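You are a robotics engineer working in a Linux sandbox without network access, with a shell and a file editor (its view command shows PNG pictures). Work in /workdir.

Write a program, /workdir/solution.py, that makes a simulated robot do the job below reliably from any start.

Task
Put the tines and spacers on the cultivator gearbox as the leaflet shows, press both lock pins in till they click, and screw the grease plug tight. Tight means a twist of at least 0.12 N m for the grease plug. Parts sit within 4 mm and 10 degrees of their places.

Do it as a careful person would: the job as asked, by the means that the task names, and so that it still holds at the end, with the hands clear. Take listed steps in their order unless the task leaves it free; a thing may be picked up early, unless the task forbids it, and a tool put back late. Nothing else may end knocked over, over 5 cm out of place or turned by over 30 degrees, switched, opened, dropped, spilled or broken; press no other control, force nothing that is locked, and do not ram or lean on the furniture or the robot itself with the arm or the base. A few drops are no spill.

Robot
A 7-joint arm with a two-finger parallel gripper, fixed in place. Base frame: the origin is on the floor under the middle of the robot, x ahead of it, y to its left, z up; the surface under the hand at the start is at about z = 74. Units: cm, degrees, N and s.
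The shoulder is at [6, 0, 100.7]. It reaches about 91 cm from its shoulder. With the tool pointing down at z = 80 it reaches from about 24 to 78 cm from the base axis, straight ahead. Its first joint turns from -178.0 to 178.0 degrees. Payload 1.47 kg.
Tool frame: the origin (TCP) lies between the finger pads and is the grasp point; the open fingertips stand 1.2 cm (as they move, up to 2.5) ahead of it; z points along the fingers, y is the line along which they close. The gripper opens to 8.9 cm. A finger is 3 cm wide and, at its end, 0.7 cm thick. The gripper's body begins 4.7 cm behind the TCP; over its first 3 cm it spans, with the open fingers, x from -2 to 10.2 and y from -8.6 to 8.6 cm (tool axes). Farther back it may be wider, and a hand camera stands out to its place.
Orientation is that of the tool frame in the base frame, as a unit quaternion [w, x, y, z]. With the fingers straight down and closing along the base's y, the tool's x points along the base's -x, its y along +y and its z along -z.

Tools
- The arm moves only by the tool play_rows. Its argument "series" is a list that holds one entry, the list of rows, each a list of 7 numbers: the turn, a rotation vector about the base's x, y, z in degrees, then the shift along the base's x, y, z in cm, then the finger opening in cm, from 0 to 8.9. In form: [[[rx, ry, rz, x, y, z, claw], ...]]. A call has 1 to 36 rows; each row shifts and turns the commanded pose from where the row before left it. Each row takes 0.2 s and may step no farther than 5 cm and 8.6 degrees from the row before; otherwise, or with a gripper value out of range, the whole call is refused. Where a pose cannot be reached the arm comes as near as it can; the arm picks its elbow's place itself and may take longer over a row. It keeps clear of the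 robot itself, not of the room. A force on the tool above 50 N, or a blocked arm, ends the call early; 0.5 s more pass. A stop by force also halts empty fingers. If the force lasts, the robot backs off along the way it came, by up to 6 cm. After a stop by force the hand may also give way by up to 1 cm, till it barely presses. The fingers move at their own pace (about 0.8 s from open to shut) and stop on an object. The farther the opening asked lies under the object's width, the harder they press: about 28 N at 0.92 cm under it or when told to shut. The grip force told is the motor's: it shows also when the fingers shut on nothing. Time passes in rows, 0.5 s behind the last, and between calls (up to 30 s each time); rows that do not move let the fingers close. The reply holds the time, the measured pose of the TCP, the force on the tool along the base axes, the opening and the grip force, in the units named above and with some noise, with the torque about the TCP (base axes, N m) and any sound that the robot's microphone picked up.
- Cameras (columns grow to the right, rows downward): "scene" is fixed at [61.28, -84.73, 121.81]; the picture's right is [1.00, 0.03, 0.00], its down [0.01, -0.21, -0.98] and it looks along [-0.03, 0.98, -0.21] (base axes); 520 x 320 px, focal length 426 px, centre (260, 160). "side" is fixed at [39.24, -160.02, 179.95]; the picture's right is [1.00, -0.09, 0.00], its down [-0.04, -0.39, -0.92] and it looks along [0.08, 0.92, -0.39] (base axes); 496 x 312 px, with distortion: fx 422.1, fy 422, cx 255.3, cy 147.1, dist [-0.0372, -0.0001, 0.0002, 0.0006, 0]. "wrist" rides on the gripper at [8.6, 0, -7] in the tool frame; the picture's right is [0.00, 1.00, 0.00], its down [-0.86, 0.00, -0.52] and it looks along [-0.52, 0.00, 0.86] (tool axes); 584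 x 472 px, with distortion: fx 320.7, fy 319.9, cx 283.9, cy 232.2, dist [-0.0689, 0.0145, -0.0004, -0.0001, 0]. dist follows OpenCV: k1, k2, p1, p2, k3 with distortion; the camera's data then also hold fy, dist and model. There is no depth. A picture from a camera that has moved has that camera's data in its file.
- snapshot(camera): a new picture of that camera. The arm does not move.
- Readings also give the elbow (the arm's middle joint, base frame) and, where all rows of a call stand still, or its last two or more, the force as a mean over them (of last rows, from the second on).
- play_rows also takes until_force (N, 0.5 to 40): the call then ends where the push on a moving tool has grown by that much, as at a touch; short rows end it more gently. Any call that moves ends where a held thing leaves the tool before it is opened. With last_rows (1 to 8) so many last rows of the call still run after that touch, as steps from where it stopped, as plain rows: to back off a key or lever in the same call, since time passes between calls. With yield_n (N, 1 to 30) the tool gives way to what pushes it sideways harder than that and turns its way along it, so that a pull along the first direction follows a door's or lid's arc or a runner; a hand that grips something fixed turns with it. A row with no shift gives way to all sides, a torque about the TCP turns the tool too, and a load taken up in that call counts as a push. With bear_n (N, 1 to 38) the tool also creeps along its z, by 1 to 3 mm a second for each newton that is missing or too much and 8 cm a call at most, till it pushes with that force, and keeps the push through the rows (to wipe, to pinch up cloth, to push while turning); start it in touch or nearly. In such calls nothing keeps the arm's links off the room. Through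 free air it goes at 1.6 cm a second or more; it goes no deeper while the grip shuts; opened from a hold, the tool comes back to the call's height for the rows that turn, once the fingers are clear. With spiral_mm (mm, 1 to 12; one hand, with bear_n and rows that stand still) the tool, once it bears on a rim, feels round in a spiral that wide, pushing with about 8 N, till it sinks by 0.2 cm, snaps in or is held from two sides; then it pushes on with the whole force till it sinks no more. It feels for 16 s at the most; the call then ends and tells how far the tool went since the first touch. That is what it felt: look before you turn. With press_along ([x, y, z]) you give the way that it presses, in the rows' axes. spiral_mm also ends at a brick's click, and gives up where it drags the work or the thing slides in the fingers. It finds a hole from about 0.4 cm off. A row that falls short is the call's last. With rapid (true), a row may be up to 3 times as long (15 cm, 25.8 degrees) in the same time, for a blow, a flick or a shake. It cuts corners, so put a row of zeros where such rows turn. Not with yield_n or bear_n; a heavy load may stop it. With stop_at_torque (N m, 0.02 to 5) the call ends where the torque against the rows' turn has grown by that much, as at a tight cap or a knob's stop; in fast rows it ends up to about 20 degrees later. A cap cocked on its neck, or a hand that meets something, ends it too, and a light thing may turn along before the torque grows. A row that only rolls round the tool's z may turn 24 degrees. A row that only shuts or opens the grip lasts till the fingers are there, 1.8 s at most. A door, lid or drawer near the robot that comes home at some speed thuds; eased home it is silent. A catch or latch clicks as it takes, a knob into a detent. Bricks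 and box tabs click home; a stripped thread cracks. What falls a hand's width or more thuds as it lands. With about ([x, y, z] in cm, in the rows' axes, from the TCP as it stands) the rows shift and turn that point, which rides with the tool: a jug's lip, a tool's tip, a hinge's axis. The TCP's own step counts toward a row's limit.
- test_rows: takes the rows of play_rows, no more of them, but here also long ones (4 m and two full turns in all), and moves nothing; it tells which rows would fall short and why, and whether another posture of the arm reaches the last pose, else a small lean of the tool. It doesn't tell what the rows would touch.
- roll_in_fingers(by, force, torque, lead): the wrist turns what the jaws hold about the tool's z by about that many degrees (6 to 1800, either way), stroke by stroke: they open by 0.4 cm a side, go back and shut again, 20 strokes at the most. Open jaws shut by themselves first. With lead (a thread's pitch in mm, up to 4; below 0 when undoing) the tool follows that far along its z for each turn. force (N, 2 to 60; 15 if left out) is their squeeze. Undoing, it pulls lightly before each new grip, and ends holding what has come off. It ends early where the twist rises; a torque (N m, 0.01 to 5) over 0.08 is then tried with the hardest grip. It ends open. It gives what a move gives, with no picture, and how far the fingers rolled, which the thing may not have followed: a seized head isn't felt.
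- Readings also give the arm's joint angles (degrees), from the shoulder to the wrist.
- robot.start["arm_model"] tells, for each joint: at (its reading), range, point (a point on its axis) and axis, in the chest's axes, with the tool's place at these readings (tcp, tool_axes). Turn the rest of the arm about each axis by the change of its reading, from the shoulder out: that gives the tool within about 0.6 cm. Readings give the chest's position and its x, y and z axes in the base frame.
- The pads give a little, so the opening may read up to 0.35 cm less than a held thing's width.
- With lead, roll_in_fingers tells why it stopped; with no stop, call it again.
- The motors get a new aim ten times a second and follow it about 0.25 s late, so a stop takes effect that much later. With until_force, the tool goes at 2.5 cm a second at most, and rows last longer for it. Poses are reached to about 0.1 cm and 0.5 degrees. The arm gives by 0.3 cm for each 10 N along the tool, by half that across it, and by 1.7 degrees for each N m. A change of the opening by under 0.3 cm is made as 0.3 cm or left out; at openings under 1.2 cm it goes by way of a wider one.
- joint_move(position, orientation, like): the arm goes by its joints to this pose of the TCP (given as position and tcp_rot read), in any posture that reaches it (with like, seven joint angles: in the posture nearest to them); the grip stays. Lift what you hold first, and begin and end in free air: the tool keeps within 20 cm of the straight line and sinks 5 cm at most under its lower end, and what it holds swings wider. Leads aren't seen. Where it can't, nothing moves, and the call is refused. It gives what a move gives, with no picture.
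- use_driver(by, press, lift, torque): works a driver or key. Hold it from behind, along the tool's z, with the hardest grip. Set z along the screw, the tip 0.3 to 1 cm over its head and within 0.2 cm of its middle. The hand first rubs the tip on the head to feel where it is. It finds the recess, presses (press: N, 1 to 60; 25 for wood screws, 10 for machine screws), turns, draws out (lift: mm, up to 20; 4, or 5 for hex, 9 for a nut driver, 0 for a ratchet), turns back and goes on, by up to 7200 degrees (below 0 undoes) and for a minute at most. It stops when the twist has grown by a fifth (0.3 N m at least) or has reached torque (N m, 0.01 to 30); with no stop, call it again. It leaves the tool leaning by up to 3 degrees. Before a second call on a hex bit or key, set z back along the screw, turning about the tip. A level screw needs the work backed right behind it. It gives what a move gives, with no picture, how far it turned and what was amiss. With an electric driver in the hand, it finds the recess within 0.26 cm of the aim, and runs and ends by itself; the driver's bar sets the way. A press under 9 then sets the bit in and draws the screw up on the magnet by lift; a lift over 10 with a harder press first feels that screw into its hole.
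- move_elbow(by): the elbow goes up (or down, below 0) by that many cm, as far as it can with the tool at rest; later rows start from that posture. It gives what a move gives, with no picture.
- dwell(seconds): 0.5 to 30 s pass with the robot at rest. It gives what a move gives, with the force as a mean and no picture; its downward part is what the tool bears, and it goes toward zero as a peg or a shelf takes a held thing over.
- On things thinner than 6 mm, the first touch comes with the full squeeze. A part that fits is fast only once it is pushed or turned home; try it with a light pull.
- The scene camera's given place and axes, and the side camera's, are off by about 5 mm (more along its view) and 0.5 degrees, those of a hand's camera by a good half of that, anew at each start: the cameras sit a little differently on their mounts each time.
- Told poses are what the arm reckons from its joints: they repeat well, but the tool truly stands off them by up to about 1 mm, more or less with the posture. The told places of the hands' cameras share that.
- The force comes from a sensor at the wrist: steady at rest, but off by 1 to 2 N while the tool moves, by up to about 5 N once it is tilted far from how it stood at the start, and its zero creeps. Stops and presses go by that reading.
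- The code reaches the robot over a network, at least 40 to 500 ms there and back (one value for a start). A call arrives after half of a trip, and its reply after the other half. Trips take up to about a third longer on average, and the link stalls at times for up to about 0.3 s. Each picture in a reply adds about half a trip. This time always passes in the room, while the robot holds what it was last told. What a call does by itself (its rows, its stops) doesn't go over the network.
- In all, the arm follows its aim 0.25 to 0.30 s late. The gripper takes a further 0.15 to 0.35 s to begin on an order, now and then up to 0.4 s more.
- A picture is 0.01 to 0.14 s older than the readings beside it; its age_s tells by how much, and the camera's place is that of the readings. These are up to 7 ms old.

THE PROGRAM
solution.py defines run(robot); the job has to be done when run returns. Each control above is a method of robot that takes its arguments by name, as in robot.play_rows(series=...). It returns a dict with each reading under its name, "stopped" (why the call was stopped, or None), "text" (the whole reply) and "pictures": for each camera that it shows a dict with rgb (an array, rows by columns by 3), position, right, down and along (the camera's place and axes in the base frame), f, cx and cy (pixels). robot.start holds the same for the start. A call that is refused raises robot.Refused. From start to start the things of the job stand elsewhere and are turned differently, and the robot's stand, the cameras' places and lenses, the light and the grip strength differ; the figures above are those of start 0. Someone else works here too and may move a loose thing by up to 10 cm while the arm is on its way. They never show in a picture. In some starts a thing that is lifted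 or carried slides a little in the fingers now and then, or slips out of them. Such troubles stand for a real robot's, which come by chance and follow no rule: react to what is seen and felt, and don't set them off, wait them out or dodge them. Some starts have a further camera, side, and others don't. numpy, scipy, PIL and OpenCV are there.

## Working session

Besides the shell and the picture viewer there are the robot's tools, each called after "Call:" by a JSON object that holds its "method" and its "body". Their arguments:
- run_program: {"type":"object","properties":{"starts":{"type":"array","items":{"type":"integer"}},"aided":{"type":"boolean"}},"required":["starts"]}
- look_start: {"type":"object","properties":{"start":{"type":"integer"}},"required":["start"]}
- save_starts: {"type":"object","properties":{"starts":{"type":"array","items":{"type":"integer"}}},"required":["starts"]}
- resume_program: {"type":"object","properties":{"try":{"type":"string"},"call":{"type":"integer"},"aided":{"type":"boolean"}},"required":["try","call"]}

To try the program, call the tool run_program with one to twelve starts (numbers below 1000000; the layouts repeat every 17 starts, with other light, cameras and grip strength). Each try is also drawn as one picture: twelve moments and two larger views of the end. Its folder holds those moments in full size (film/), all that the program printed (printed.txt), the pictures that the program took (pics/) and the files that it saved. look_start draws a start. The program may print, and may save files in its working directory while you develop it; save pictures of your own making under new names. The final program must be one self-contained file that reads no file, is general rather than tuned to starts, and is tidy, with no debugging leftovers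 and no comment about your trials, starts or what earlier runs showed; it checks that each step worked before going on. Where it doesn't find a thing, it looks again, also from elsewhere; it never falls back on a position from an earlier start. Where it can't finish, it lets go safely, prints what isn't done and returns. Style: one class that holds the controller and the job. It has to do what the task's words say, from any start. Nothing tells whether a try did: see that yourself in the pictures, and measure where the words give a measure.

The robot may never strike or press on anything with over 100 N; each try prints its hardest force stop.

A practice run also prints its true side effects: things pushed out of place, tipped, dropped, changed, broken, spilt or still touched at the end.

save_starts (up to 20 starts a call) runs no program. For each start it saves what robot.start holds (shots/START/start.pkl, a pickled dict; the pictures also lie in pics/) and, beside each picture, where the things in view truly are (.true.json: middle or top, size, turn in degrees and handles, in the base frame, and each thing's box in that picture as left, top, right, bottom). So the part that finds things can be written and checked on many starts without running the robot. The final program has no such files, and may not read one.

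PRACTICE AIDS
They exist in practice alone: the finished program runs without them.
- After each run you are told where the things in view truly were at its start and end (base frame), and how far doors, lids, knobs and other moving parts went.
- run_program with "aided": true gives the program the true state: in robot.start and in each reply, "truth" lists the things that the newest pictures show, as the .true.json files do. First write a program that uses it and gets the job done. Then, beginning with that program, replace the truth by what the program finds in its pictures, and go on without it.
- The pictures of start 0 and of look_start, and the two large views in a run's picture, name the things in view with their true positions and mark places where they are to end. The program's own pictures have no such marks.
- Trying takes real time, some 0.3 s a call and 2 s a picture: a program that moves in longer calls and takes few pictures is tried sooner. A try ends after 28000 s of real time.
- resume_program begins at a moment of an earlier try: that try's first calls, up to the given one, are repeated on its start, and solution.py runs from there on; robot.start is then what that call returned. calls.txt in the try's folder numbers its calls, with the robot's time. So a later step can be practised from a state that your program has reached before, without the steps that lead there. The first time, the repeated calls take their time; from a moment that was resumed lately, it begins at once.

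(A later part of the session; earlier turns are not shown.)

```bash
cd /workdir && cat src/10_motion.py src/20_vision.py
```

```text
class Assembler:
    """Drives the arm, looks through its cameras and does the job."""

    def __init__(self, robot):
        self.robot, self.reply = robot, robot.start
        self.opening = min(robot.start["width"], 8.9)
        self.heard = ""
        self.origin, self.axes = np.array([0, 0, BOARD_HEIGHT]), np.eye(3)
        self.mount = np.zeros(6)
        self.read_arm_model(robot.start)
        self.fixed, self.fixtures = fixed_points(), fixtures()
        self.points = {kind: part_points(kind) for kind in SHAPES}
        self.pieces = {kind: part_pieces(kind) for kind in SHAPES}
        self.wood = np.full(3, 150.0)
        self.held = None
        self.parts = [self.new_part(kind, side, (np.multiply(place, (side, 1, 1)), np.eye(3)), (side * x, 0, SHAFT_Z))
                      for kind, place, x in STACK for side in (1, -1)]
        self.parts += [self.new_part("lock pin", side, None, (side * PIN_X, 0, SHAFT_FLAT + 0.95)) for side in (1, -1)]
        self.parts += [self.new_part("grease plug", 0, None, (0, 0, BOSS_TOP + 0.9))]

    @staticmethod
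    def new_part(kind, side, pose, seat):
        """pose is where the part lies (None if unknown), hold its pose in the tool frame while carried."""
        name = {1: "right ", -1: "left ", 0: ""}[side] + kind
        return SimpleNamespace(name=name, kind=kind, side=side, pose=pose, seat=np.array(seat, float),
                               home=pose, hold=None, mounted=False, done=False)

    # ---------------------------------------------------------------- the arm

    def read_arm_model(self, start):
        model, chest = start["arm_model"], np.array(start["chest axes"]).T
        self.joint_zero, self.joint_range = np.array(model["at"]), np.array(model["range"])
        self.joint_points = np.array(model["point"]) @ chest.T + start["chest position"]
        self.joint_axes = unit(np.array(model["axis"]) @ chest.T)
        self.tool_zero = (chest @ model["tcp"] + start["chest position"],
                          Rotation.from_matrix(chest @ np.array(model["tool_axes"]).T).as_matrix())

    def forward(self, joints):
        """The tool's pose in the base frame and its Jacobian."""
        R, shift, points, axes = np.eye(3), np.zeros(3), [], []
        for point, axis, M in zip(self.joint_points, self.joint_axes, turn(self.joint_axes, (joints - self.joint_zero)[:, None])):
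            points.append(R @ point + shift)
            axes.append(R @ axis)
            shift, R = shift + R @ (point - M @ point), R @ M
        position = R @ self.tool_zero[0] + shift
        return position, R @ self.tool_zero[1], np.vstack([np.cross(axes, position - points).T, 20 * np.transpose(axes)])

    def posture(self, pose):
        """Joint angles for a pose with the elbow up, or None where it is out of reach."""
        position, R = self.origin + self.axes @ pose[0], self.axes @ pose[1]
        x, y, _ = position - 20 * R[:, 2] - self.joint_points[0]
        bearing, heading = np.degrees(np.arctan2([y, R[1, 0] + R[0, 1]], [x, R[0, 0] - R[1, 1]]))
        joints = np.array([bearing, 20, 0, 100, 0, 50, (bearing - heading + 180) % 360 - 180])
        for n in range(40):
            stiffness = np.array([0, 0.05, 1, 0, 0.3, 0, 0]) * min(1, 0.7 ** (n - 12))
            reached, turned, J = self.forward(joints)
            error = np.r_[position - reached, 20 * np.radians(rotvec(R @ turned.T))]
            step = np.degrees(np.linalg.solve(J.T @ J + np.diag(stiffness + 2), J.T @ error - stiffness * np.radians(joints)))
            joints = np.clip(joints + step * min(1, 20 / abs(step).max()), self.joint_range[:, 0] + 4, self.joint_range[:, 1] - 4)
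            if np.linalg.norm(error) < 0.1:
                return joints
        return None

    def strain(self, pose):
        """How awkward a pose is for the arm: 0 when easy, infinite when out of reach."""
        joints = self.posture(pose)
        if joints is None:
            return np.inf
        elbow, wrist, roll = joints[3], joints[5], abs(joints[6])
        if not 38 < elbow < 162:
            return np.inf
        return max(0, 58 - elbow) / 20 + max(0, elbow - 148) / 12 + max(0, 32 - wrist) / 20 + max(0, roll - 150) / 20

    def call(self, control, **arguments):
        self.reply = getattr(self.robot, control)(**arguments)
        self.heard += " " + str(self.reply.get("heard", ""))
        return self.reply["stopped"]

    @property
    def pose(self):
        w, x, y, z = self.reply["tcp_rot"]
        return (self.axes.T @ (self.reply["position"] - self.origin),
                self.axes.T @ Rotation.from_quat([x, y, z, w]).as_matrix())

    @property
    def force(self):
        return self.axes.T @ self.reply["wrist_force"]

    def play(self, rows, **options):
        """Play rows of (turn, shift) in the board frame; returns why they stopped, if they did."""
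        rows = [[*self.axes @ swing, *self.axes @ shift, self.opening] for swing, shift in rows]
        for first in range(0, len(rows), 36):
            if self.call("play_rows", series=[np.array(rows[first:first + 36]).tolist()], **options):
                return self.reply["stopped"]
        return None

    def move(self, *poses, step=4.0, **options):
        """Go in straight lines through the poses."""
        rows, last = [], self.pose
        for pose in poses:
            count = steps_between(last, pose, step, 7.5)
            rows += [(rotvec(pose[1] @ last[1].T) / count, (pose[0] - last[0]) / count)] * count
            last = pose
        return self.play(rows, **options)

    def shift(self, by, **options):
        position, R = self.pose
        return self.move((position + by, R), **options)

    def rest(self, rows=1, **options):
        return self.play([(np.zeros(3), np.zeros(3))] * rows, **options)

    def settle_at(self, pose):
        """Go to a near pose and take out what the arm misses it by."""
        for _ in range(3):
            self.move(pose, step=2.0)
            self.rest()
            if np.linalg.norm(self.pose[0] - pose[0]) < 0.07:
                break

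    def set_fingers(self, opening):
        self.opening = float(np.clip(opening, 0, 8.9))
        self.rest()
        return self.reply["width"]

    # ---------------------------------------------------------------- room to move

    def obstacles(self, *left_out):
        parts = [p for p in self.parts if p.pose is not None and p is not self.held and not any(p is q for q in left_out)]
        return np.vstack([self.fixed] + [p.pose[0] + self.points[p.kind] @ p.pose[1].T for p in parts])

    @staticmethod
    def clearance(pose, opening, obstacles):
        """The hand's least distance from the obstacles, and from what it is over."""
        position, R = pose
        corners = position + hand_corners(opening) @ R.T
        local = (obstacles - position) @ R
        local = local[(abs(local[:, 0] - 3) < 10) & (abs(local[:, 1]) < 11) & (local[:, 2] < 5)]
        return hand_gap(local, opening).min(initial=2.5), (corners[:, 2] - floor_height(corners)).min()

    def way_clearance(self, poses):
        obstacles, least = self.obstacles(), np.inf
        tree = cKDTree(obstacles) if self.held else None
        for a, b in zip(poses, poses[1:]):
            for pose in between(a, b, steps_between(a, b, 1.2, 6)):
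                least = min(least, *self.clearance(pose, self.opening, obstacles))
                if self.held:
                    position, R = self.held_pose(pose)
                    points = position + self.points[self.held.kind][::3] @ R.T
                    least = min(least, tree.query(points, distance_upper_bound=2)[0].min())
        return least

    def held_pose(self, pose=None):
        position, R = pose or self.pose
        return position + R @ self.held.hold.at, R @ self.held.hold.R

    def raised(self, pose, height):
        """The pose lifted to a height and, where the arm needs it, drawn in or out till it is in reach."""
        position = np.r_[pose[0][:2], max(pose[0][2], height)]
        inward = unit((self.axes.T @ (self.joint_points[0] - self.origin) - position) * (1, 1, 0))
        for way in (0, 3, -3, 6, -6, 9, 12, 16, 20):
            if self.strain((position + way * inward, pose[1])) < 2.5:
                return position + way * inward, pose[1]
        return position, pose[1]

    def way_to(self, goal):
        """The lowest way from here to the goal that is clear, else the clearest."""
        start, best = self.pose, (-np.inf, None)
        enough = min(1.2, self.way_clearance([start, start]) - 0.1, self.way_clearance([goal, goal]) - 0.1)
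        for height in (None, 9, 13, 17, 21, 25, 29):
            way = [goal] if height is None else [self.raised(start, height), self.raised(goal, height), goal]
            room = self.way_clearance([start] + way)
            if room > best[0]:
                best = (room, way)
            if room >= enough:
                break
        return best[1]

    def travel(self, goal, opening=None):
        """Go from one free pose to another; wide turns and new postures are made high up."""
        start, joints = self.pose, self.posture(goal)
        if joints is None:
            raise Trouble("a pose is out of reach")
        if opening is not None and opening < self.opening:
            self.set_fingers(opening)
        change = abs(joints - self.reply["joint angles"])
        by_joints = change[6] > 100 or change[2] > 45 or np.linalg.norm(rotvec(goal[1] @ start[1].T)) > 100

        if by_joints:
            self.free_move(*self.way_to(self.raised(start, 27)))
            self.swing_to(self.raised(goal, 27))
        self.free_move(*self.way_to(goal))
        if opening is not None and opening != self.opening:
            self.set_fingers(opening)

    def free_move(self, *poses, step=3.0):
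        """Move where nothing should be met."""
        if self.move(*poses, step=step):
            raise Trouble("the arm stopped on its way: " + self.reply["stopped"])
        if np.linalg.norm(self.pose[0] - poses[-1][0]) > 0.6:
            self.move(poses[-1], step=1.0, until_force=10)
        if np.linalg.norm(self.pose[0] - poses[-1][0]) > 0.6:
            raise Trouble("the arm fell short of a pose")

    def swing_to(self, pose):
        joints = self.posture(pose)
        if joints is None:
            raise Trouble("a pose is out of reach")
        x, y, z, w = Rotation.from_matrix(self.axes @ pose[1]).as_quat().tolist()
        if self.call("joint_move", position=(self.origin + self.axes @ pose[0]).tolist(), orientation=[w, x, y, z], like=joints.tolist()):
            raise Trouble("the arm stopped on its way: " + self.reply["stopped"])

    # ---------------------------------------------------------------- pictures

    def look(self):
        self.rest()
        self.call("snapshot", camera="wrist")
        return self.new_view(self.reply)

    def new_view(self, reply):
        """The wrist picture of a reply, free of distortion, and the pixels that the hand hides in it."""
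        picture = reply["pictures"]["wrist"]
        K = np.array([[picture["f"], 0, picture["cx"]], [0, picture.get("fy", picture["f"]), picture["cy"]], [0, 0, 1]])
        view = SimpleNamespace(rgb=cv2.undistort(picture["rgb"].astype(np.float32), K, np.array(picture.get("dist", np.zeros(5)))),
                               focal=K.diagonal()[:2], centre=K[:2, 2], position=np.array(picture["position"]),
                               axes=Rotation.from_matrix(np.column_stack([picture[k] for k in ("right", "down", "along")])).as_matrix())
        view.hand = np.zeros(view.rgb.shape[:2], np.uint8)
        position, R = self.pose
        for piece in finger_pieces(reply["width"]):
            fill(view.hand, self.project(view, position + piece @ R.T))
        return view

    def camera(self, view):
        """The camera's pose in the board frame, corrected for how it sits on its mount."""
        return (self.axes.T @ (view.position + view.axes @ self.mount[:3] - self.origin),
                self.axes.T @ view.axes @ turn(self.mount[3:], 1))

    def project(self, view, points):
        position, R = self.camera(view)
        local = (points - position) @ R
        return local[..., :2] / np.maximum(local[..., 2:], 0.5) * view.focal + view.centre

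    def on_level(self, view, pixels, height):
        position, R = self.camera(view)
        rays = np.insert((pixels - view.centre) / view.focal, 2, 1, axis=-1) @ R.T
        return position + rays * (height - position[2]) / np.minimum(rays[..., 2:], -1e-3)

    def sample(self, view, image, points, outside=0):
        """The image's values at a two-dimensional array of points."""
        pixels = self.project(view, points).astype(np.float32)
        return cv2.remap(image, pixels, None, cv2.INTER_LINEAR, borderValue=outside)

    # ---------------------------------------------------------------- finding the board

    def match_plate(self, view, reach, step, turns):
        """Move the board frame to where the gearbox's blue foot plate fits best; returns how well it does."""
        red, green, blue = cv2.split(cv2.GaussianBlur(view.rgb, (0, 0), 1) + 4)
        vote = np.clip(np.minimum(blue / green - 1.05, blue / red - 1.1) * 12, -1, 1) * (view.hand == 0)
        level = lambda half: np.dstack([*np.meshgrid(*[np.arange(-half, half + 0.01, step)] * 2), np.ones([round(2 * half / step) + 1] * 2)])
        votes, best = self.sample(view, vote.astype(np.float32), level(reach + 20)), (-np.inf,)
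        for degrees in turns:
            x, y, _ = cv2.split(abs(level(20) @ turn(Z, degrees)))
            out = np.maximum(x - 13, y - 7)
            inside, around = (out < 0.01) & (out > -3) & (x > 4), (out > 0.01) & (out < 3) & (x > 4)
            scores = cv2.matchTemplate(votes, np.float32(inside / inside.sum() - around / around.sum()), cv2.TM_CCORR)
            _, score, _, corner = cv2.minMaxLoc(scores)
            best = max(best, (score / 2, degrees, corner))
        score, degrees, corner = best
        self.origin = self.origin + self.axes @ np.r_[np.multiply(corner, step) - reach, 0]
        self.axes = self.axes @ turn(Z, degrees)
        if self.axes[:, 1] @ (self.origin - self.joint_points[0]) < 0:
            self.axes = self.axes @ turn(Z, 180)
        return score

    def find_hole(self, view, middle, half, search):
        """The pixel in the middle of a dark hole in a level face, or None. Unequal halves make it a slot."""
        res, rim = 0.04, 0.3
        grey = view.rgb.mean(2)
        steps = np.arange(-round((max(half) + rim) / res), round((max(half) + rim) / res) + 1) * res
        wide = np.arange(-round(search / res) - len(steps) // 2, round(search / res) + len(steps) // 2 + 1) * res
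        patch = middle + np.dstack([*np.meshgrid(wide, wide), np.zeros([len(wide)] * 2)])
        if angle(unit(self.camera(view)[0] - middle), Z) > 44 or self.sample(view, view.hand, patch, 1).mean() > 0.2:
            return None
        slot = half[0] != half[1]
        outline = lambda x, y: np.maximum(abs(x) / half[0], abs(y) / half[1]) if slot else np.hypot(x, y) / half[0]
        size = outline(*np.meshgrid(steps, steps))
        scores = cv2.matchTemplate(self.sample(view, grey, patch), cv2.GaussianBlur(np.float32(size > 1), (0, 0), 1.2),
                                   cv2.TM_CCOEFF_NORMED, mask=np.float32(size < 1 + rim / max(half)))
        _, score, _, (column, row) = cv2.minMaxLoc(np.nan_to_num(scores, posinf=0, neginf=0))
        found = patch[row + len(steps) // 2, column + len(steps) // 2]
        t, across = np.arange(32) * np.pi / 16, np.linspace(-0.2, 0.2, 41)
        rays = np.column_stack([np.cos(t), np.sin(t), 0 * t])
        terms = np.column_stack([rays[:, :2], np.ones(32), np.cos(2 * t)])
        for _ in range(3):
            profile = self.sample(view, grey, found + rays[:, None] * (1 / outline(*rays.T[:2])[:, None] + across)[..., None])
            rise = np.maximum(np.gradient(cv2.GaussianBlur(profile, (9, 1), 2), axis=1), 0) ** 3
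            offsets = rise @ across / (rise.sum(1) + 1e-9)
            shift = np.linalg.lstsq(terms, offsets, rcond=None)[0]
            found = found + (*shift[:2], 0)
        return self.project(view, found) if score > 0.75 and np.std(offsets - terms @ shift) < 0.04 else None

    def calibrate(self, views):
        """Fit the board's pose and the camera's mount to the holes in the views; returns the sightings that agree."""
        start = np.r_[self.origin, rotvec(self.axes)[2], np.zeros(6)]
        leeway = np.array([2, 2, 0.1, 2, 0.3, 0.3, 0.6, 0.4, 0.4, 0.4])
        start[2] = BOARD_HEIGHT

        def misses(x):
            self.origin, self.axes, self.mount = x[:3], turn(Z, x[3]), x[4:]
            apart = [(self.project(view, hole) - pixel) / view.focal * np.linalg.norm(hole - self.camera(view)[0])
                     for view, hole, pixel in seen]
            return np.r_[np.ravel(apart) / 0.03, (x - start) / leeway]

        for search in (1.0, 0.4):
            seen = [(view, np.array(hole), self.find_hole(view, np.array(hole), half, search)) for view in views for hole, half in HOLES
                    if half[0] == half[1] or abs(unit(self.camera(view)[0] - hole)[0]) < 0.3]
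            seen = [sighting for sighting in seen if sighting[2] is not None]
            errors = misses(least_squares(misses, np.r_[self.origin, rotvec(self.axes)[2], self.mount], loss="cauchy").x)
        self.errs = errors[:-10].reshape(-1, 2) * 0.3; self.seen = seen
        return int((np.hypot(*errors[:-10].reshape(-1, 2).T) < 2.5).sum())
```

```bash
cd /workdir && cat src/22_parts.py src/30_plan.py
```

```text
    # ---------------------------------------------------------------- seeing parts

    def balance_colours(self, view):
        """Take the board's wood as the measure of light and colour."""
        bare = grid((-24, 24), (-11, -8), (0, 0), step=0.5)[None]
        self.wood = np.median(self.sample(view, view.rgb, bare)[self.sample(view, view.hand, bare, 1) == 0], axis=0)

    def tone(self, view):
        return np.log((cv2.GaussianBlur(view.rgb, (0, 0), 0.7) + 8) / (self.wood + 8)).astype(np.float32)

    def evidence(self, view, part, position=None):
        """For each colour of a part, where the view shows it (up to 1), does not (down to -1), or cannot tell (0).

        Other things of a like colour say nothing for it, and those in front of the position nothing against it."""
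        eye, R = self.camera(view)
        things = self.fixtures + [(p.pose[0] + piece @ p.pose[1].T, COLOURS[p.kind][n % len(COLOURS[p.kind])])
                                  for p in self.parts if p is not part and p.pose is not None
                                  for n, piece in enumerate(self.pieces[p.kind])]
        things = [(piece, colour, depth) for piece, colour in things for depth in [((piece - eye) @ R[:, 2]).min()] if depth > 1]

        def covered(chosen, with_hand):
            mask = view.hand * np.uint8(with_hand)
            for piece in chosen:
                fill(mask, self.project(view, piece))
            return cv2.dilate(mask, np.ones((4, 4))) > 0

        tone = self.tone(view)
        reach = np.inf if position is None else (position - eye) @ R[:, 2] + 1
        hidden, votes = covered([piece for piece, _, depth in things if depth < reach and piece[:, 2].max() > 1], True), []
        for colour in COLOURS[part.kind]:
            vote = likeness(tone, colour)
            alike = covered([piece for piece, other, _ in things if other in ALIKE[colour]], "black" in ALIKE[colour])
            sure = np.maximum(likeness(tone, "deep blue"), 0) if colour == "blue" else 0
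            votes.append(np.where(vote > 0, np.where(alike, sure, vote), vote * ~hidden).astype(np.float32))
        return votes

    def windows(self, views, part, position):
        found = [self.window(view, part, position) for view in views]
        return sorted(filter(None, found), key=lambda window: -window.shown)[:4]

    def window(self, view, part, position):
        """The square of a view's evidence round a part at a position, or None if that is out of sight."""
        eye, R = self.camera(view)
        depth, middle = (position - eye) @ R[:, 2], self.project(view, position)
        if depth < 4 or (middle < -20).any() or (middle > np.add(view.hand.shape[::-1], 20)).any():
            return None
        kind, votes = part.kind, self.evidence(view, part, position)
        size = 96 if kind == "tine" else 64
        half = view.focal[0] * (1.2 * np.linalg.norm(self.points[kind], axis=1).max() + 0.9) / depth
        scale = size / (2 * half)
        warp = np.column_stack([np.eye(2) * scale, (size - 1) / 2 - middle * scale])

        def cut(image, **options):
            return cv2.warpAffine(cv2.GaussianBlur(image, (0, 0), 0.3 / scale), warp, (size, size), **options)

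        votes = np.dstack([cut(vote) for vote in votes])
        slopes = np.stack(np.gradient(cut(self.tone(view), borderMode=cv2.BORDER_REPLICATE), axis=(0, 1)), -1)
        return SimpleNamespace(view=view, eye=eye, R=R, focal=view.focal * scale * 4, size=size, votes=votes,
                               slopes=slopes * abs(votes).max(2)[..., None, None].clip(0, 0.1) * 10, shown=np.maximum(votes[..., 0], 0).sum(),
                               centre=(view.centre - middle) * scale * 4 + (4 * size - 1) / 2)

    def draw(self, window, kind, pose):
        """The part's silhouette in a window, one layer for each of its colours."""
        R, shift = pose[1].T @ window.R, (pose[0] - window.eye) @ window.R

        def pixels(points):
            local = points @ R + shift
            return local[:, :2] / np.maximum(local[:, 2:], 0.5) * window.focal + window.centre

        layers = np.zeros((len(COLOURS[kind]), 4 * window.size, 4 * window.size), np.uint8)
        for n, piece in enumerate(self.pieces[kind]):
            fill(layers[n % len(layers)], pixels(piece), 255)
        if kind not in PEGS:
            ends = np.split(pixels(prism(BORE, *SHAPES[kind][0][1:])).astype(np.float32), 2)
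            area, through = cv2.intersectConvexConvex(*map(cv2.convexHull, ends))
            if area > 1:
                fill(layers[0], through[:, 0], 0)
        layers[1:] &= ~layers[0]
        return np.dstack([cv2.resize(layer, (window.size,) * 2, interpolation=cv2.INTER_AREA) for layer in layers]) / np.float32(255)

    def agreement(self, windows, kind, pose):
        """How well the silhouette fits the part's colour and the edges in the windows, at best 1."""
        scores, weights = [0.0], [1e-6]
        for window in windows:
            shape = self.draw(window, kind, pose)
            band = np.atleast_3d(cv2.dilate(shape, np.ones((7, 7)))) - shape
            filled = ((shape * window.votes).sum() - 0.5 * (band * np.maximum(window.votes, 0)).sum()) / (shape.sum() + 1)
            normals = np.stack(np.gradient(shape.sum(2)), -1)
            length = np.linalg.norm(normals, axis=2)
            rim = length > 0.05
            steps = np.linalg.norm(np.einsum("nck,nk->nc", window.slopes[rim], normals[rim] / length[rim, None]), axis=1)
            edged = length[rim] @ (steps / (steps + 0.04)) / (length.sum() + 1)
            scores.append(0.5 * filled + 0.6 * edged)
            weights.append(window.shown ** 2)
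        return np.average(scores, weights=weights)

    def fit(self, windows, kind, pose, leeway, axes=np.eye(3), resting=False, blurs=(3, 2, 2, 1.2, 1.2, 0.8, 0.8, 0.8)):
        """The pose near this one whose silhouettes fit best; leeway is its doubt along and about the axes."""
        def moved(x):
            return pose[0] + axes @ x[:3], turn(axes @ x[3:], 1) @ pose[1]

        def misses(x, blur):
            position, R = moved(x)
            errors = [x / leeway]
            for window in windows:
                wrong = abs(window.votes) * self.draw(window, kind, (position, R)) - np.maximum(window.votes, 0)
                errors.append(0.45 * cv2.GaussianBlur(wrong, (0, 0), blur).ravel())
            if resting:
                points = position + self.points[kind] @ R.T
                errors.append([(points[:, 2] - floor_height(points)).min() / 0.06])
            return np.concatenate(errors)

        x, steps = np.zeros(6), np.array([0.06] * 3 + [1.0 if kind == "tine" else 3.0] * 3)
        for blur in blurs:
            J = np.column_stack([misses(x + step, blur) - misses(x - step, blur) for step in np.diag(steps)]) / 2
            now = misses(x, blur)
            change = np.clip(-np.linalg.solve(J.T @ J, J.T @ now), -12, 12) * steps
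            x = min((x + t * change for t in (0, 0.4, 1, 2)), key=lambda x: np.square(misses(x, blur)).sum())
        return moved(x)

    def fit_resting(self, windows, kind, pose):
        pose = self.fit(windows, kind, pose, np.array([1.5, 1.5, 1, 6, 6, 30]), resting=True)
        return self.agreement(windows, kind, pose), pose

    def blobs(self, view, part):
        """The places on the table where a view shows about as much of the part's colour as the part has."""
        radius, start, end = SHAPES[part.kind][-1 if part.kind == "tine" else 0]
        mask = cv2.morphologyEx(np.uint8(self.evidence(view, part)[0] > 0.3), cv2.MORPH_CLOSE, np.ones((3, 3)))
        _, _, boxes, middles = cv2.connectedComponentsWithStats(cv2.morphologyEx(mask, cv2.MORPH_OPEN, np.ones((4, 4))))
        places = self.on_level(view, middles[1:], 1.2 if part.kind == "tine" else 0.7 * radius)
        areas = boxes[1:, 4] * np.square(np.linalg.norm(places - self.camera(view)[0], axis=1) / view.focal[0])
        share = areas / max(np.pi * radius ** 2, 2 * radius * (end - start))
        return places[(share > 0.2) & (share < 4) & (abs(places[:, 0]) < 52) & (places[:, 1] > -23.5) & (places[:, 1] < 21)]

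    def find(self, part, views):
        """The best fit of the part, lying in any way, at any place where the views show its colour: (agreement, pose)."""
        best, tried = (0.0, None), []
        for place in [place for view in views for place in self.blobs(view, part)]:
            if any(np.linalg.norm(place - other) < (3 if part.kind == "tine" else 1) for other in tried):
                continue
            tried.append(place)
            windows, guesses = self.windows(views, part, place), []
            for R in resting_turns(part.kind):
                points = place + self.points[part.kind] @ R.T
                guesses.append((place - (points[:, 2] - floor_height(points)).min() * Z, R))
            guesses.sort(key=lambda pose: -self.agreement(windows, part.kind, pose))
            if self.agreement(windows, part.kind, guesses[0]) > 0.15:
                fits = [self.fit_resting(windows, part.kind, pose) for pose in guesses[:10 if part.kind == "tine" else 6]]
                best = max([best] + fits, key=lambda fit: fit[0])
        return best

    # ---------------------------------------------------------------- choosing a hold

    @staticmethod
    def holds(kind):
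        """A hold is the part's place (at) and rotation (R) in the tool frame, and the fingers' width."""
        if kind == "tine":
            return [SimpleNamespace(at=np.array([-5 * np.sin(np.radians(lean - gap)), 0, fingertip(0.3) + 1.85]),
                                    R=hand(90, -lean).T, width=0.3) for lean, gap in TINE_HOLDS]
        return [SimpleNamespace(at=np.array([x, 0, fingertip(width) - depth]), R=turn(Y, slant - 90), width=width)
                for slant, x, depth, piece in HOLDS[kind] for width in [2 * SHAPES[kind][piece][0]]]

    def best_pose(self, kind, hold, place, opening, obstacles, ways):
        """The easiest tool pose that has the part at a place, with room to come and go: (cost, pose).

        ways lists the shifts that the hand must be free to make there, besides backing off."""
        best = (np.inf, None)
        for spin in [0] if kind == "tine" else range(0, 360, 10):
            R = place[1] @ turn(X, spin) @ hold.R.T
            position, lean = place[0] - R @ hold.at, angle(-R[:, 2], Z)
            cost = (lean / 60) ** 2
            if lean > 66 or cost >= best[0]:
                continue
            spots = [position + way * t for way in [*ways, -self.stand_off(kind) * R[:, 2]] for t in (0.5, 1)]
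            gap, height = self.clearance((position, R), opening, obstacles)
            shut = self.clearance((position, R), hold.width, obstacles)
            if min(gap, height, *shut) < 0.1:
                continue
            room = min(self.clearance((spot, R), opening, obstacles)[0] for spot in spots)
            if room < 0.1:
                continue
            cost += 2 * max(0, 0.6 - min(gap, shut[0])) + max(0, 1 - room)
            if cost < best[0]:
                cost += max(self.strain((spot, R)) for spot in [position] + spots[1::2])
            if cost < best[0]:
                best = (cost, (position, R))
        return best

    @staticmethod
    def stand_off(kind):
        return 8.0 if kind == "tine" else 4.0

    @staticmethod
    def lift(kind):
        return (5.5 if kind == "tine" else 3.0) * Z

    def plan(self, part, places, ways, obstacles=None):
        """The easiest way to take a part from where it lies to one of the places."""
        obstacles = self.obstacles(part) if obstacles is None else obstacles
        best = SimpleNamespace(cost=np.inf)
        both_ends = part.kind not in PEGS + ("tine",)
        lies = [part.pose] + [(part.pose[0], part.pose[1] @ turn(Z, 180))] * both_ends
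        for rank, hold in enumerate(self.holds(part.kind)):
            puts = {}
            for lie, play in ((lie, play) for lie in lies for play in (1.6, 0.9)):
                pick_cost, pick = self.best_pose(part.kind, hold, lie, hold.width + play, obstacles, [self.lift(part.kind)])
                pick_cost += 0.06 * rank + 1.6 - play
                for n, place in enumerate(places):
                    if pick_cost >= best.cost:
                        break
                    if n not in puts:
                        puts[n] = self.best_pose(part.kind, hold, place, hold.width + 1.0, obstacles, ways)
                    cost, put = puts[n]
                    cost += pick_cost + (np.linalg.norm(rotvec(put[1] @ pick[1].T)) / 240 if put else 0)
                    if cost < best.cost:
                        best = SimpleNamespace(cost=cost, hold=hold, pick=pick, opening=hold.width + play, put=put, place=place)
        return best

    def plan_fitting(self, part, obstacles=None):
        if part.kind in PEGS:
            lift = 1.4 if part.kind == "lock pin" else 0.0
            return self.plan(part, [(part.seat + lift * Z, frame_along(-Z))], [3 * Z], obstacles)
        R = np.eye(3) if part.kind == "tine" else frame_along(-part.side * X)
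        return self.plan(part, [(part.seat, R)], [self.before_shaft(part) - part.seat], obstacles)

    @staticmethod
    def before_shaft(part):
        return np.array([part.side * (SHAFT_END + SHAPES[part.kind][0][2] + 0.9), 0, SHAFT_Z])

    def finished_obstacles(self, part):
        """What will be in the way of a peg once the shaft carries its parts."""
        stack = [p for p in self.parts if p.kind not in PEGS]
        return np.vstack([self.obstacles(part, *stack)] + [p.seat + self.points[p.kind] for p in stack])

    def rest_places(self, part):
        """Free places to put a part down, so that it can be taken again in a better way."""
        if part.kind not in PEGS:
            return [(part.home[0] + 0.1 * Z, part.home[1])]
        radius = SHAPES[part.kind][0][0]
        tree = cKDTree(np.vstack([self.obstacles(part), self.finished_obstacles(part)]))
        spots = [np.array([x, -15.0, 0]) for x in (5, -5, 4, -4, 6, -6, 14, -14)]
        spots = sorted(spots, key=lambda spot: -min(3.0, tree.query(spot + Z)[0]))[:4]
        if part.kind == "grease plug" and part.pose[1][2, 0] < 0.5:
            return [(spot + 1.63 * Z, frame_along(-Z)) for spot in spots]
        return [(spot + (radius + 0.03) * Z, frame_along(turn(Z, heading) @ X)) for spot in spots for heading in (90, 60, 120)]
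```

```bash
cd /workdir && cat src/40_job.py src/stub.py dev.py
```

```text
    # ---------------------------------------------------------------- handling

    def backed_off(self, pose, kind):
        return pose[0] - self.stand_off(kind) * pose[1][:, 2], pose[1]

    def pick(self, part, planner):
        """Go over a part, look at it, take it and lift it; returns the plan that was followed."""
        for _ in range(4):
            plan = planner(part)
            if plan.cost == np.inf:
                raise Trouble("no way to take it where it lies")
            self.travel(self.backed_off(plan.pick, part.kind), plan.opening)
            before = part.pose
            self.locate(part)
            if np.linalg.norm(part.pose[0] - before[0]) < 0.7 and angle(part.pose[1][:, 0], before[1][:, 0]) < 15:
                break
        else:
            raise Trouble("it is not where it was just seen")
        part.hold = plan.hold
        pose = self.tool_for(part, part.pose, plan.pick[1])
        self.free_move((pose[0] - 1.5 * pose[1][:, 2], pose[1]))
        if self.move(pose, step=0.5, until_force=5) and np.linalg.norm(self.pose[0] - pose[0]) > 0.25:
            self.move(self.backed_off(pose, part.kind))
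            raise Trouble("the fingers met something on the way down")
        self.held = part
        self.set_fingers(part.hold.width - 1.0)
        self.check_grip()
        self.free_move((pose[0] + self.lift(part.kind), pose[1]), step=1.5)
        self.check_grip()
        return plan

    def check_grip(self):
        part, width = self.held, self.reply["width"]
        if not -0.2 < width - part.hold.width < 0.2:
            self.held = None
            raise Trouble("the fingers read %.2f cm, they do not hold it" % width)

    def tool_for(self, part, place, near):
        """The tool pose, turned as little as may be from near, that has the held part at a place."""
        if part.kind == "tine":
            R = place[1] @ part.hold.R.T
        else:
            now, wanted = near @ part.hold.R[:, 0], place[1][:, 0]
            if part.kind not in PEGS and now @ wanted < 0:
                wanted = -wanted
            R = turn(unit(np.cross(now, wanted)), angle(now, wanted)) @ near
        return place[0] - R @ part.hold.at, R

    def carry(self, part, place, near):
        """Bring the held part to a place in free air, by how it is seen to sit in the fingers."""
        self.travel(self.tool_for(part, place, near))
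        self.check_grip()
        self.see_held(part)
        self.settle_at(self.tool_for(part, place, near))
        self.check_grip()

    def let_go(self):
        part = self.held
        part.pose, self.held = self.held_pose(), None
        self.set_fingers(part.hold.width + 1.0)
        self.free_move(self.backed_off(self.pose, part.kind), step=2.0)

    def move_aside(self, part):
        plan = self.pick(part, lambda p: self.plan(p, self.rest_places(p), [2 * Z]))
        self.carry(part, (plan.place[0] + 2 * Z, plan.place[1]), plan.put[1])
        self.move(self.tool_for(part, plan.place, plan.put[1]), step=0.4, until_force=3)
        self.let_go()
        self.locate(part)

    def fetch(self, part):
        """Take a part in a hold that it can be fitted with; lay it down anew first if there is none."""
        for _ in range(2):
            if self.plan_fitting(part).cost < np.inf:
                break
            self.move_aside(part)
        return self.pick(part, self.plan_fitting)

    # ---------------------------------------------------------------- the job

    def slide_on(self, part):
        plan = self.fetch(part)
        inward, front = -part.side * X, self.before_shaft(part)
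        self.carry(part, (front, plan.place[1]), plan.put[1])
        self.shift(3.0 * inward, step=0.4, until_force=6)
        self.note("on", part)
        self.shift(inward * ((part.seat - self.held_pose()[0]) @ inward + 0.5), step=0.5, until_force=8)
        self.note("home", part)
        short = (part.seat - self.held_pose()[0]) @ inward
        self.let_go()
        if short > 0.25:
            raise Trouble("it stopped %.1f cm short" % short)
        part.pose, part.mounted, part.done = (part.seat, np.eye(3)), True, True

    def set_in(self, part):
        plan = self.fetch(part)
        self.carry(part, (plan.place[0] + 1.3 * Z, plan.place[1]), plan.put[1])
        self.shift(-1.8 * Z, step=0.15, until_force=4)
        self.note("in", part)
        self.let_go()
        part.mounted = True

    def press_pin(self, part):
        R = hand(0 if part.side > 0 else 180)
        top = part.seat + 0.95 * Z
        above = top + (2.5 + fingertip(0)) * Z + 0.7 * part.side * X
        self.travel((above, R), 0.0)
        for _ in range(4):
            self.heard = ""
            self.settle_at((above, R))
            self.shift(-2.6 * Z, step=0.3, until_force=3)
            self.rest(20, bear_n=36, yield_n=2)
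            proud = self.pose[0][2] - fingertip(0) - top[2]
            self.note("pressed %.2f %s" % (proud, self.heard), part)
            self.shift(3 * Z, step=1.5)
            if "snap" in self.heard:
                part.pose, part.done = (part.seat, frame_along(-Z)), True
                return
        raise Trouble("it did not click")

    def screw_plug(self, part):
        R = hand(90)
        at = part.pose[0] * Z + (fingertip(2.5) - 0.5) * Z
        self.travel((at + 3 * Z, R), 4.0)
        self.settle_at((at, R))
        for _ in range(3):
            stopped = self.call("roll_in_fingers", by=1440, force=15, torque=0.22, lead=1.5)
            self.note("rolled %s %s" % (self.reply.get("fingers rolled"), self.heard), part)
            if stopped:
                break
        self.set_fingers(4.5)
        self.shift(6 * Z)
        part.done = True

    def run(self):
        self.survey()
        for part in self.parts * 2:
            if part.kind in PEGS and self.plan_fitting(part, self.finished_obstacles(part)).cost > 3.5:
                if self.plan(part, self.rest_places(part), [2 * Z]).cost < np.inf:
                    self.move_aside(part)
        for part in self.parts:
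            if part.kind not in PEGS:
                self.slide_on(part)
                continue
            self.set_in(part)
            (self.press_pin if part.kind == "lock pin" else self.screw_plug)(part)
        self.travel((np.array([0, -12, 32.0]), hand(90)))


def run(robot):
    Assembler(robot).run()


import pickle,traceback
np.set_printoptions(suppress=True,linewidth=200,precision=2)
NAMES={'star tine':'tine'}
def things(r):
    t=r.get('truth'); return t['things'] if isinstance(t,dict) else t
class Dev(Assembler):
    n=0
    def note(s,tag,part=None):
        p,R=s.pose; up=-R[:,2]
        print('%6.1f'%s.reply['time_s'],part.name if part else '',tag,'c',s.held_pose()[0] if s.held else p,'lean %.0f h %.0f'%(angle(up,Z),np.degrees(np.arctan2(R[1,0]+R[0,1],R[0,0]-R[1,1]))),'F',s.force.round(1),'w',s.reply['width'],'j',np.round(s.reply['joint angles']).astype(int),(s.reply['stopped'] or '')[:40])
    def snap(s,tag):
        r=s.robot.snapshot(camera='wrist'); s.pic=r['pictures']['wrist']; s.n+=1
        s.truth=[]
        for t in things(r):
            k=NAMES.get(t['name'],t['name'])
            if k in SHAPES:
                c=s.axes.T@(np.array(t['centre'])-s.origin); yaw=t['yaw']-s.yaw
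                a=turn(Z,yaw)@turn(X,-t['tilt'])@Z
                s.truth.append((k,c,a,t))
        pickle.dump(dict(pic=s.pic,pose=s.pose,origin=s.origin,axes=s.axes,truth=s.truth,width=s.reply['width'],held=s.held,parts=s.parts,tag=tag),open('%03d_%s.pkl'%(s.n,tag.replace(' ','_')),'wb'))
        for k,c,a,t in s.truth:
            mid={'lock pin':1.1,'grease plug':0.5}.get(k,0)
            ps=[(s.held_pose() if p is s.held else p.pose,p) for p in s.parts if p.kind==k and p.pose is not None]
            if not ps: continue
            e,q,p=min(((c-q[0]-mid*q[1][:,0],q,p) for q,p in ps),key=lambda v:np.linalg.norm(v[0]))
            an=min(angle(a,q[1][:,0]),angle(-a,q[1][:,0]))
            key=(p.name,tuple((c*2).round()))
            if (np.linalg.norm(e)>0.3 or (an>14 and k in PEGS) or abs(t['tilt']-90)>5 and k not in PEGS) and key not in s.told:
                s.told.add(key); print('   !!',tag,':',p.name,'HELD' if p is s.held else '','at',c,'off',e,'ang %.0f'%an,t['yaw']-s.yaw,t['tilt'])
    def true_pose(s,k,c,a):
        if k=='tine': return c,np.eye(3)
        if k not in PEGS: return c,frame_along(a)
        mid={'lock pin':1.1,'grease plug':0.5}[k]
        def px(P):
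            q=(s.origin+s.axes@P-s.pic['position'])@np.array([s.pic['right'],s.pic['down'],s.pic['along']]).T
            K=np.array([[s.pic['f'],0,s.pic['cx']],[0,s.pic.get('fy',s.pic['f']),s.pic['cy']],[0,0,1]])
            u,v=cv2.projectPoints(q[None],np.zeros(3),np.zeros(3),K,np.array(s.pic.get('dist',np.zeros(5)),float))[0][0,0]
            u=int(np.clip(u,1,582));v=int(np.clip(v,1,470)); r,g,b=s.pic['rgb'][v-1:v+2,u-1:u+2].reshape(-1,3).mean(0)
            return (min(r,g)-b)/(r+g+10) if k=='lock pin' else -(r+g+b)
        if abs(a[2])<0.7 and px(c+1.4*mid*a)<px(c-1.4*mid*a): a=-a
        return c+mid*a,frame_along(-a)
    def inview(s,P):
        q=(s.origin+s.axes@P-s.pic['position'])@np.array([s.pic['right'],s.pic['down'],s.pic['along']]).T
        return abs(q[0]/q[2])<0.85 and abs(q[1]/q[2])<0.68
    def survey(s):
        s.told=set()
        caps=[t for t in things(s.robot.start) if t['name']=='dust cap']; s.yaw=caps[0]['yaw']+90; s.axes=turn(Z,s.yaw)
        o=np.mean([c['centre'] for c in caps],0)+s.axes@[0,14.45,-2.3]
        b=np.round(s.axes.T@o); b[2]=75; b[1]-=1.5; s.origin=s.axes@b
        found=[]
        for p,R in (((0,-12,36),hand(90,-31)),((-14,-11,25),hand(90,-31)),((-12,-8,25),hand(180,-10,20)),((14,-11,25),hand(90,-31)),((12,-8,25),hand(0,-10,20))):
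            if s.posture((np.array(p,float),R)) is None: continue
            s.travel((np.array(p,float),R)); s.snap('survey')
            for k,c,a,t in s.truth:
                if k in PEGS and not any(np.linalg.norm(c-f[1])<0.5 for f in found) and s.inview(c): found.append((k,c,s.true_pose(k,c,a)))
        pins=sorted([f for f in found if f[0]=='lock pin'],key=lambda f:-f[1][0])
        for p,f in zip(s.parts[12:],pins+[f for f in found if f[0]!='lock pin']): p.pose=f[2]; print(p.name,p.pose[0],p.pose[1][:,0])
    def nearest(s,part,c0):
        c=[t for t in s.truth if t[0]==part.kind]
        return min(c,key=lambda t:np.linalg.norm(t[1]-c0)) if c else None
    def locate(s,part):
        s.snap('locate '+part.name); t=s.nearest(part,part.pose[0])
        if t is None: print('   !! not in view',part.name); return
        q=s.true_pose(*t[:3])
        if part.kind in PEGS or np.linalg.norm(q[0]-part.pose[0])>0.25: part.pose=q
    def see_held(s,part):
        s.snap('held '+part.name); p,R=s.pose; h=s.held_pose(); t=s.nearest(part,h[0])
        if t is None: return
        e=t[1]-{'lock pin':1.1,'grease plug':0.5}.get(part.kind,0)*h[1][:,0]-h[0]
        if np.linalg.norm(e)>0.12 and np.linalg.norm(e)<2: part.hold.at=part.hold.at+R.T@e
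    def let_go(s):
        part=s.held; super().let_go(); s.snap('left '+part.name)
    def pick(s,part,planner):
        plan=super().pick(part,planner); s.note('picked cost %.1f'%plan.cost,part); s.snap('lifted '+part.name); return plan
def run(robot):
    d=Dev(robot)
    try: d.run(); print('DONE')
    except Trouble as e:
        d.note('TROUBLE '+str(e)); print(d.reply['text'][:200]); d.snap('trouble')
import os,sys,glob,pickle,time,json
os.chdir('/workdir')
exec(''.join(open(f).read() for f in sorted(glob.glob('src/[0-9]*.py'))))
np.set_printoptions(suppress=True,linewidth=200,precision=2)
START=pickle.load(open('shots/0/start.pkl','rb'))
def blank(start=None):
    return Assembler(SimpleNamespace(start=start or START))
def reply_of(d):
    p=d['origin']+d['axes']@d['pose'][0]; x,y,z,w=Rotation.from_matrix(d['axes']@d['pose'][1]).as_quat()
    return dict(position=p,tcp_rot=[w,x,y,z],width=d['width'],pictures=dict(wrist=d['pic']))
def view_of(a,f):
    d=pickle.load(open(f,'rb')); a.reply=reply_of(d); v=a.new_view(a.reply); v.d=d; v.f=f; return v
def show(ims,cols,out='v/a.png',sc=1):
    ims=[cv2.resize(np.clip(i,0,255).astype(np.uint8),None,fx=sc,fy=sc,interpolation=cv2.INTER_AREA if sc<1 else cv2.INTER_CUBIC) for i in ims]
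    H=max(i.shape[0] for i in ims);W=max(i.shape[1] for i in ims)
    ims=[cv2.copyMakeBorder(i,0,H-i.shape[0]+2,0,W-i.shape[1]+2,0) for i in ims]
    while len(ims)%cols: ims.append(ims[0]*0)
    cv2.imwrite(out,np.vstack([np.hstack(ims[i:i+cols]) for i in range(0,len(ims),cols)])[:,:,::-1])
def outline(im,mask,col=(0,255,0)):
    im=im.copy(); im[cv2.morphologyEx(np.uint8(mask>0),cv2.MORPH_GRADIENT,np.ones((2,2)))>0]=col; return im
def calibrated(run):
    a=blank(); a.origin,a.axes,a.mount=pickle.load(open(run+'/cal.p','rb')); return a
def truth(a,v):
    out=[]
    for k,c,ax,t in v.d['truth']:
        out.append((k,a.axes.T@(np.array(t['centre'])-a.origin),a.axes.T@v.d['axes']@ax))
    return out
MID={'lock pin':1.1,'grease plug':0.45}
def wins(a,views,part,pos):
    return a.windows(views,part,pos)
def win_image(a,w,kind,pose,ref=None):
    S=4*w.size; sc=w.focal[0]/w.view.focal[0]; warp=np.column_stack([np.eye(2)*sc,w.centre-w.view.centre*sc])
    im=np.clip(cv2.warpAffine(w.view.rgb,warp,(S,S),flags=cv2.INTER_CUBIC)*1.3,0,255)
    ev=np.zeros((S,S,3),np.float32); V=np.atleast_3d(cv2.resize(w.votes,(S,S))); ev[:]=(V[...,:1]+1)*127
    if V.shape[2]>1: ev[...,2]=(V[...,1]+1)*127
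    for p,col in ((ref,(255,0,255)),(pose,(0,255,0))):
        if p is not None:
            m=cv2.resize(a.draw(w,kind,p).sum(2),(S,S))>0.5; im=outline(im,m,col); ev=outline(ev,m,col)
    return cv2.resize(np.hstack([im,ev])[::-1,::-1],(400,200),interpolation=cv2.INTER_AREA)
def true_pose(a,v,kind,near):
    c=[t for t in truth(a,v) if t[0]==kind]
    if not c: return None
    k,c,ax=min(c,key=lambda t:np.linalg.norm(t[1]-near[0]))
    if kind=='tine': return c,near[1]
    if ax@near[1][:,0]<0: ax=-ax
    return c-MID.get(kind,0)*ax,frame_along(ax)
```

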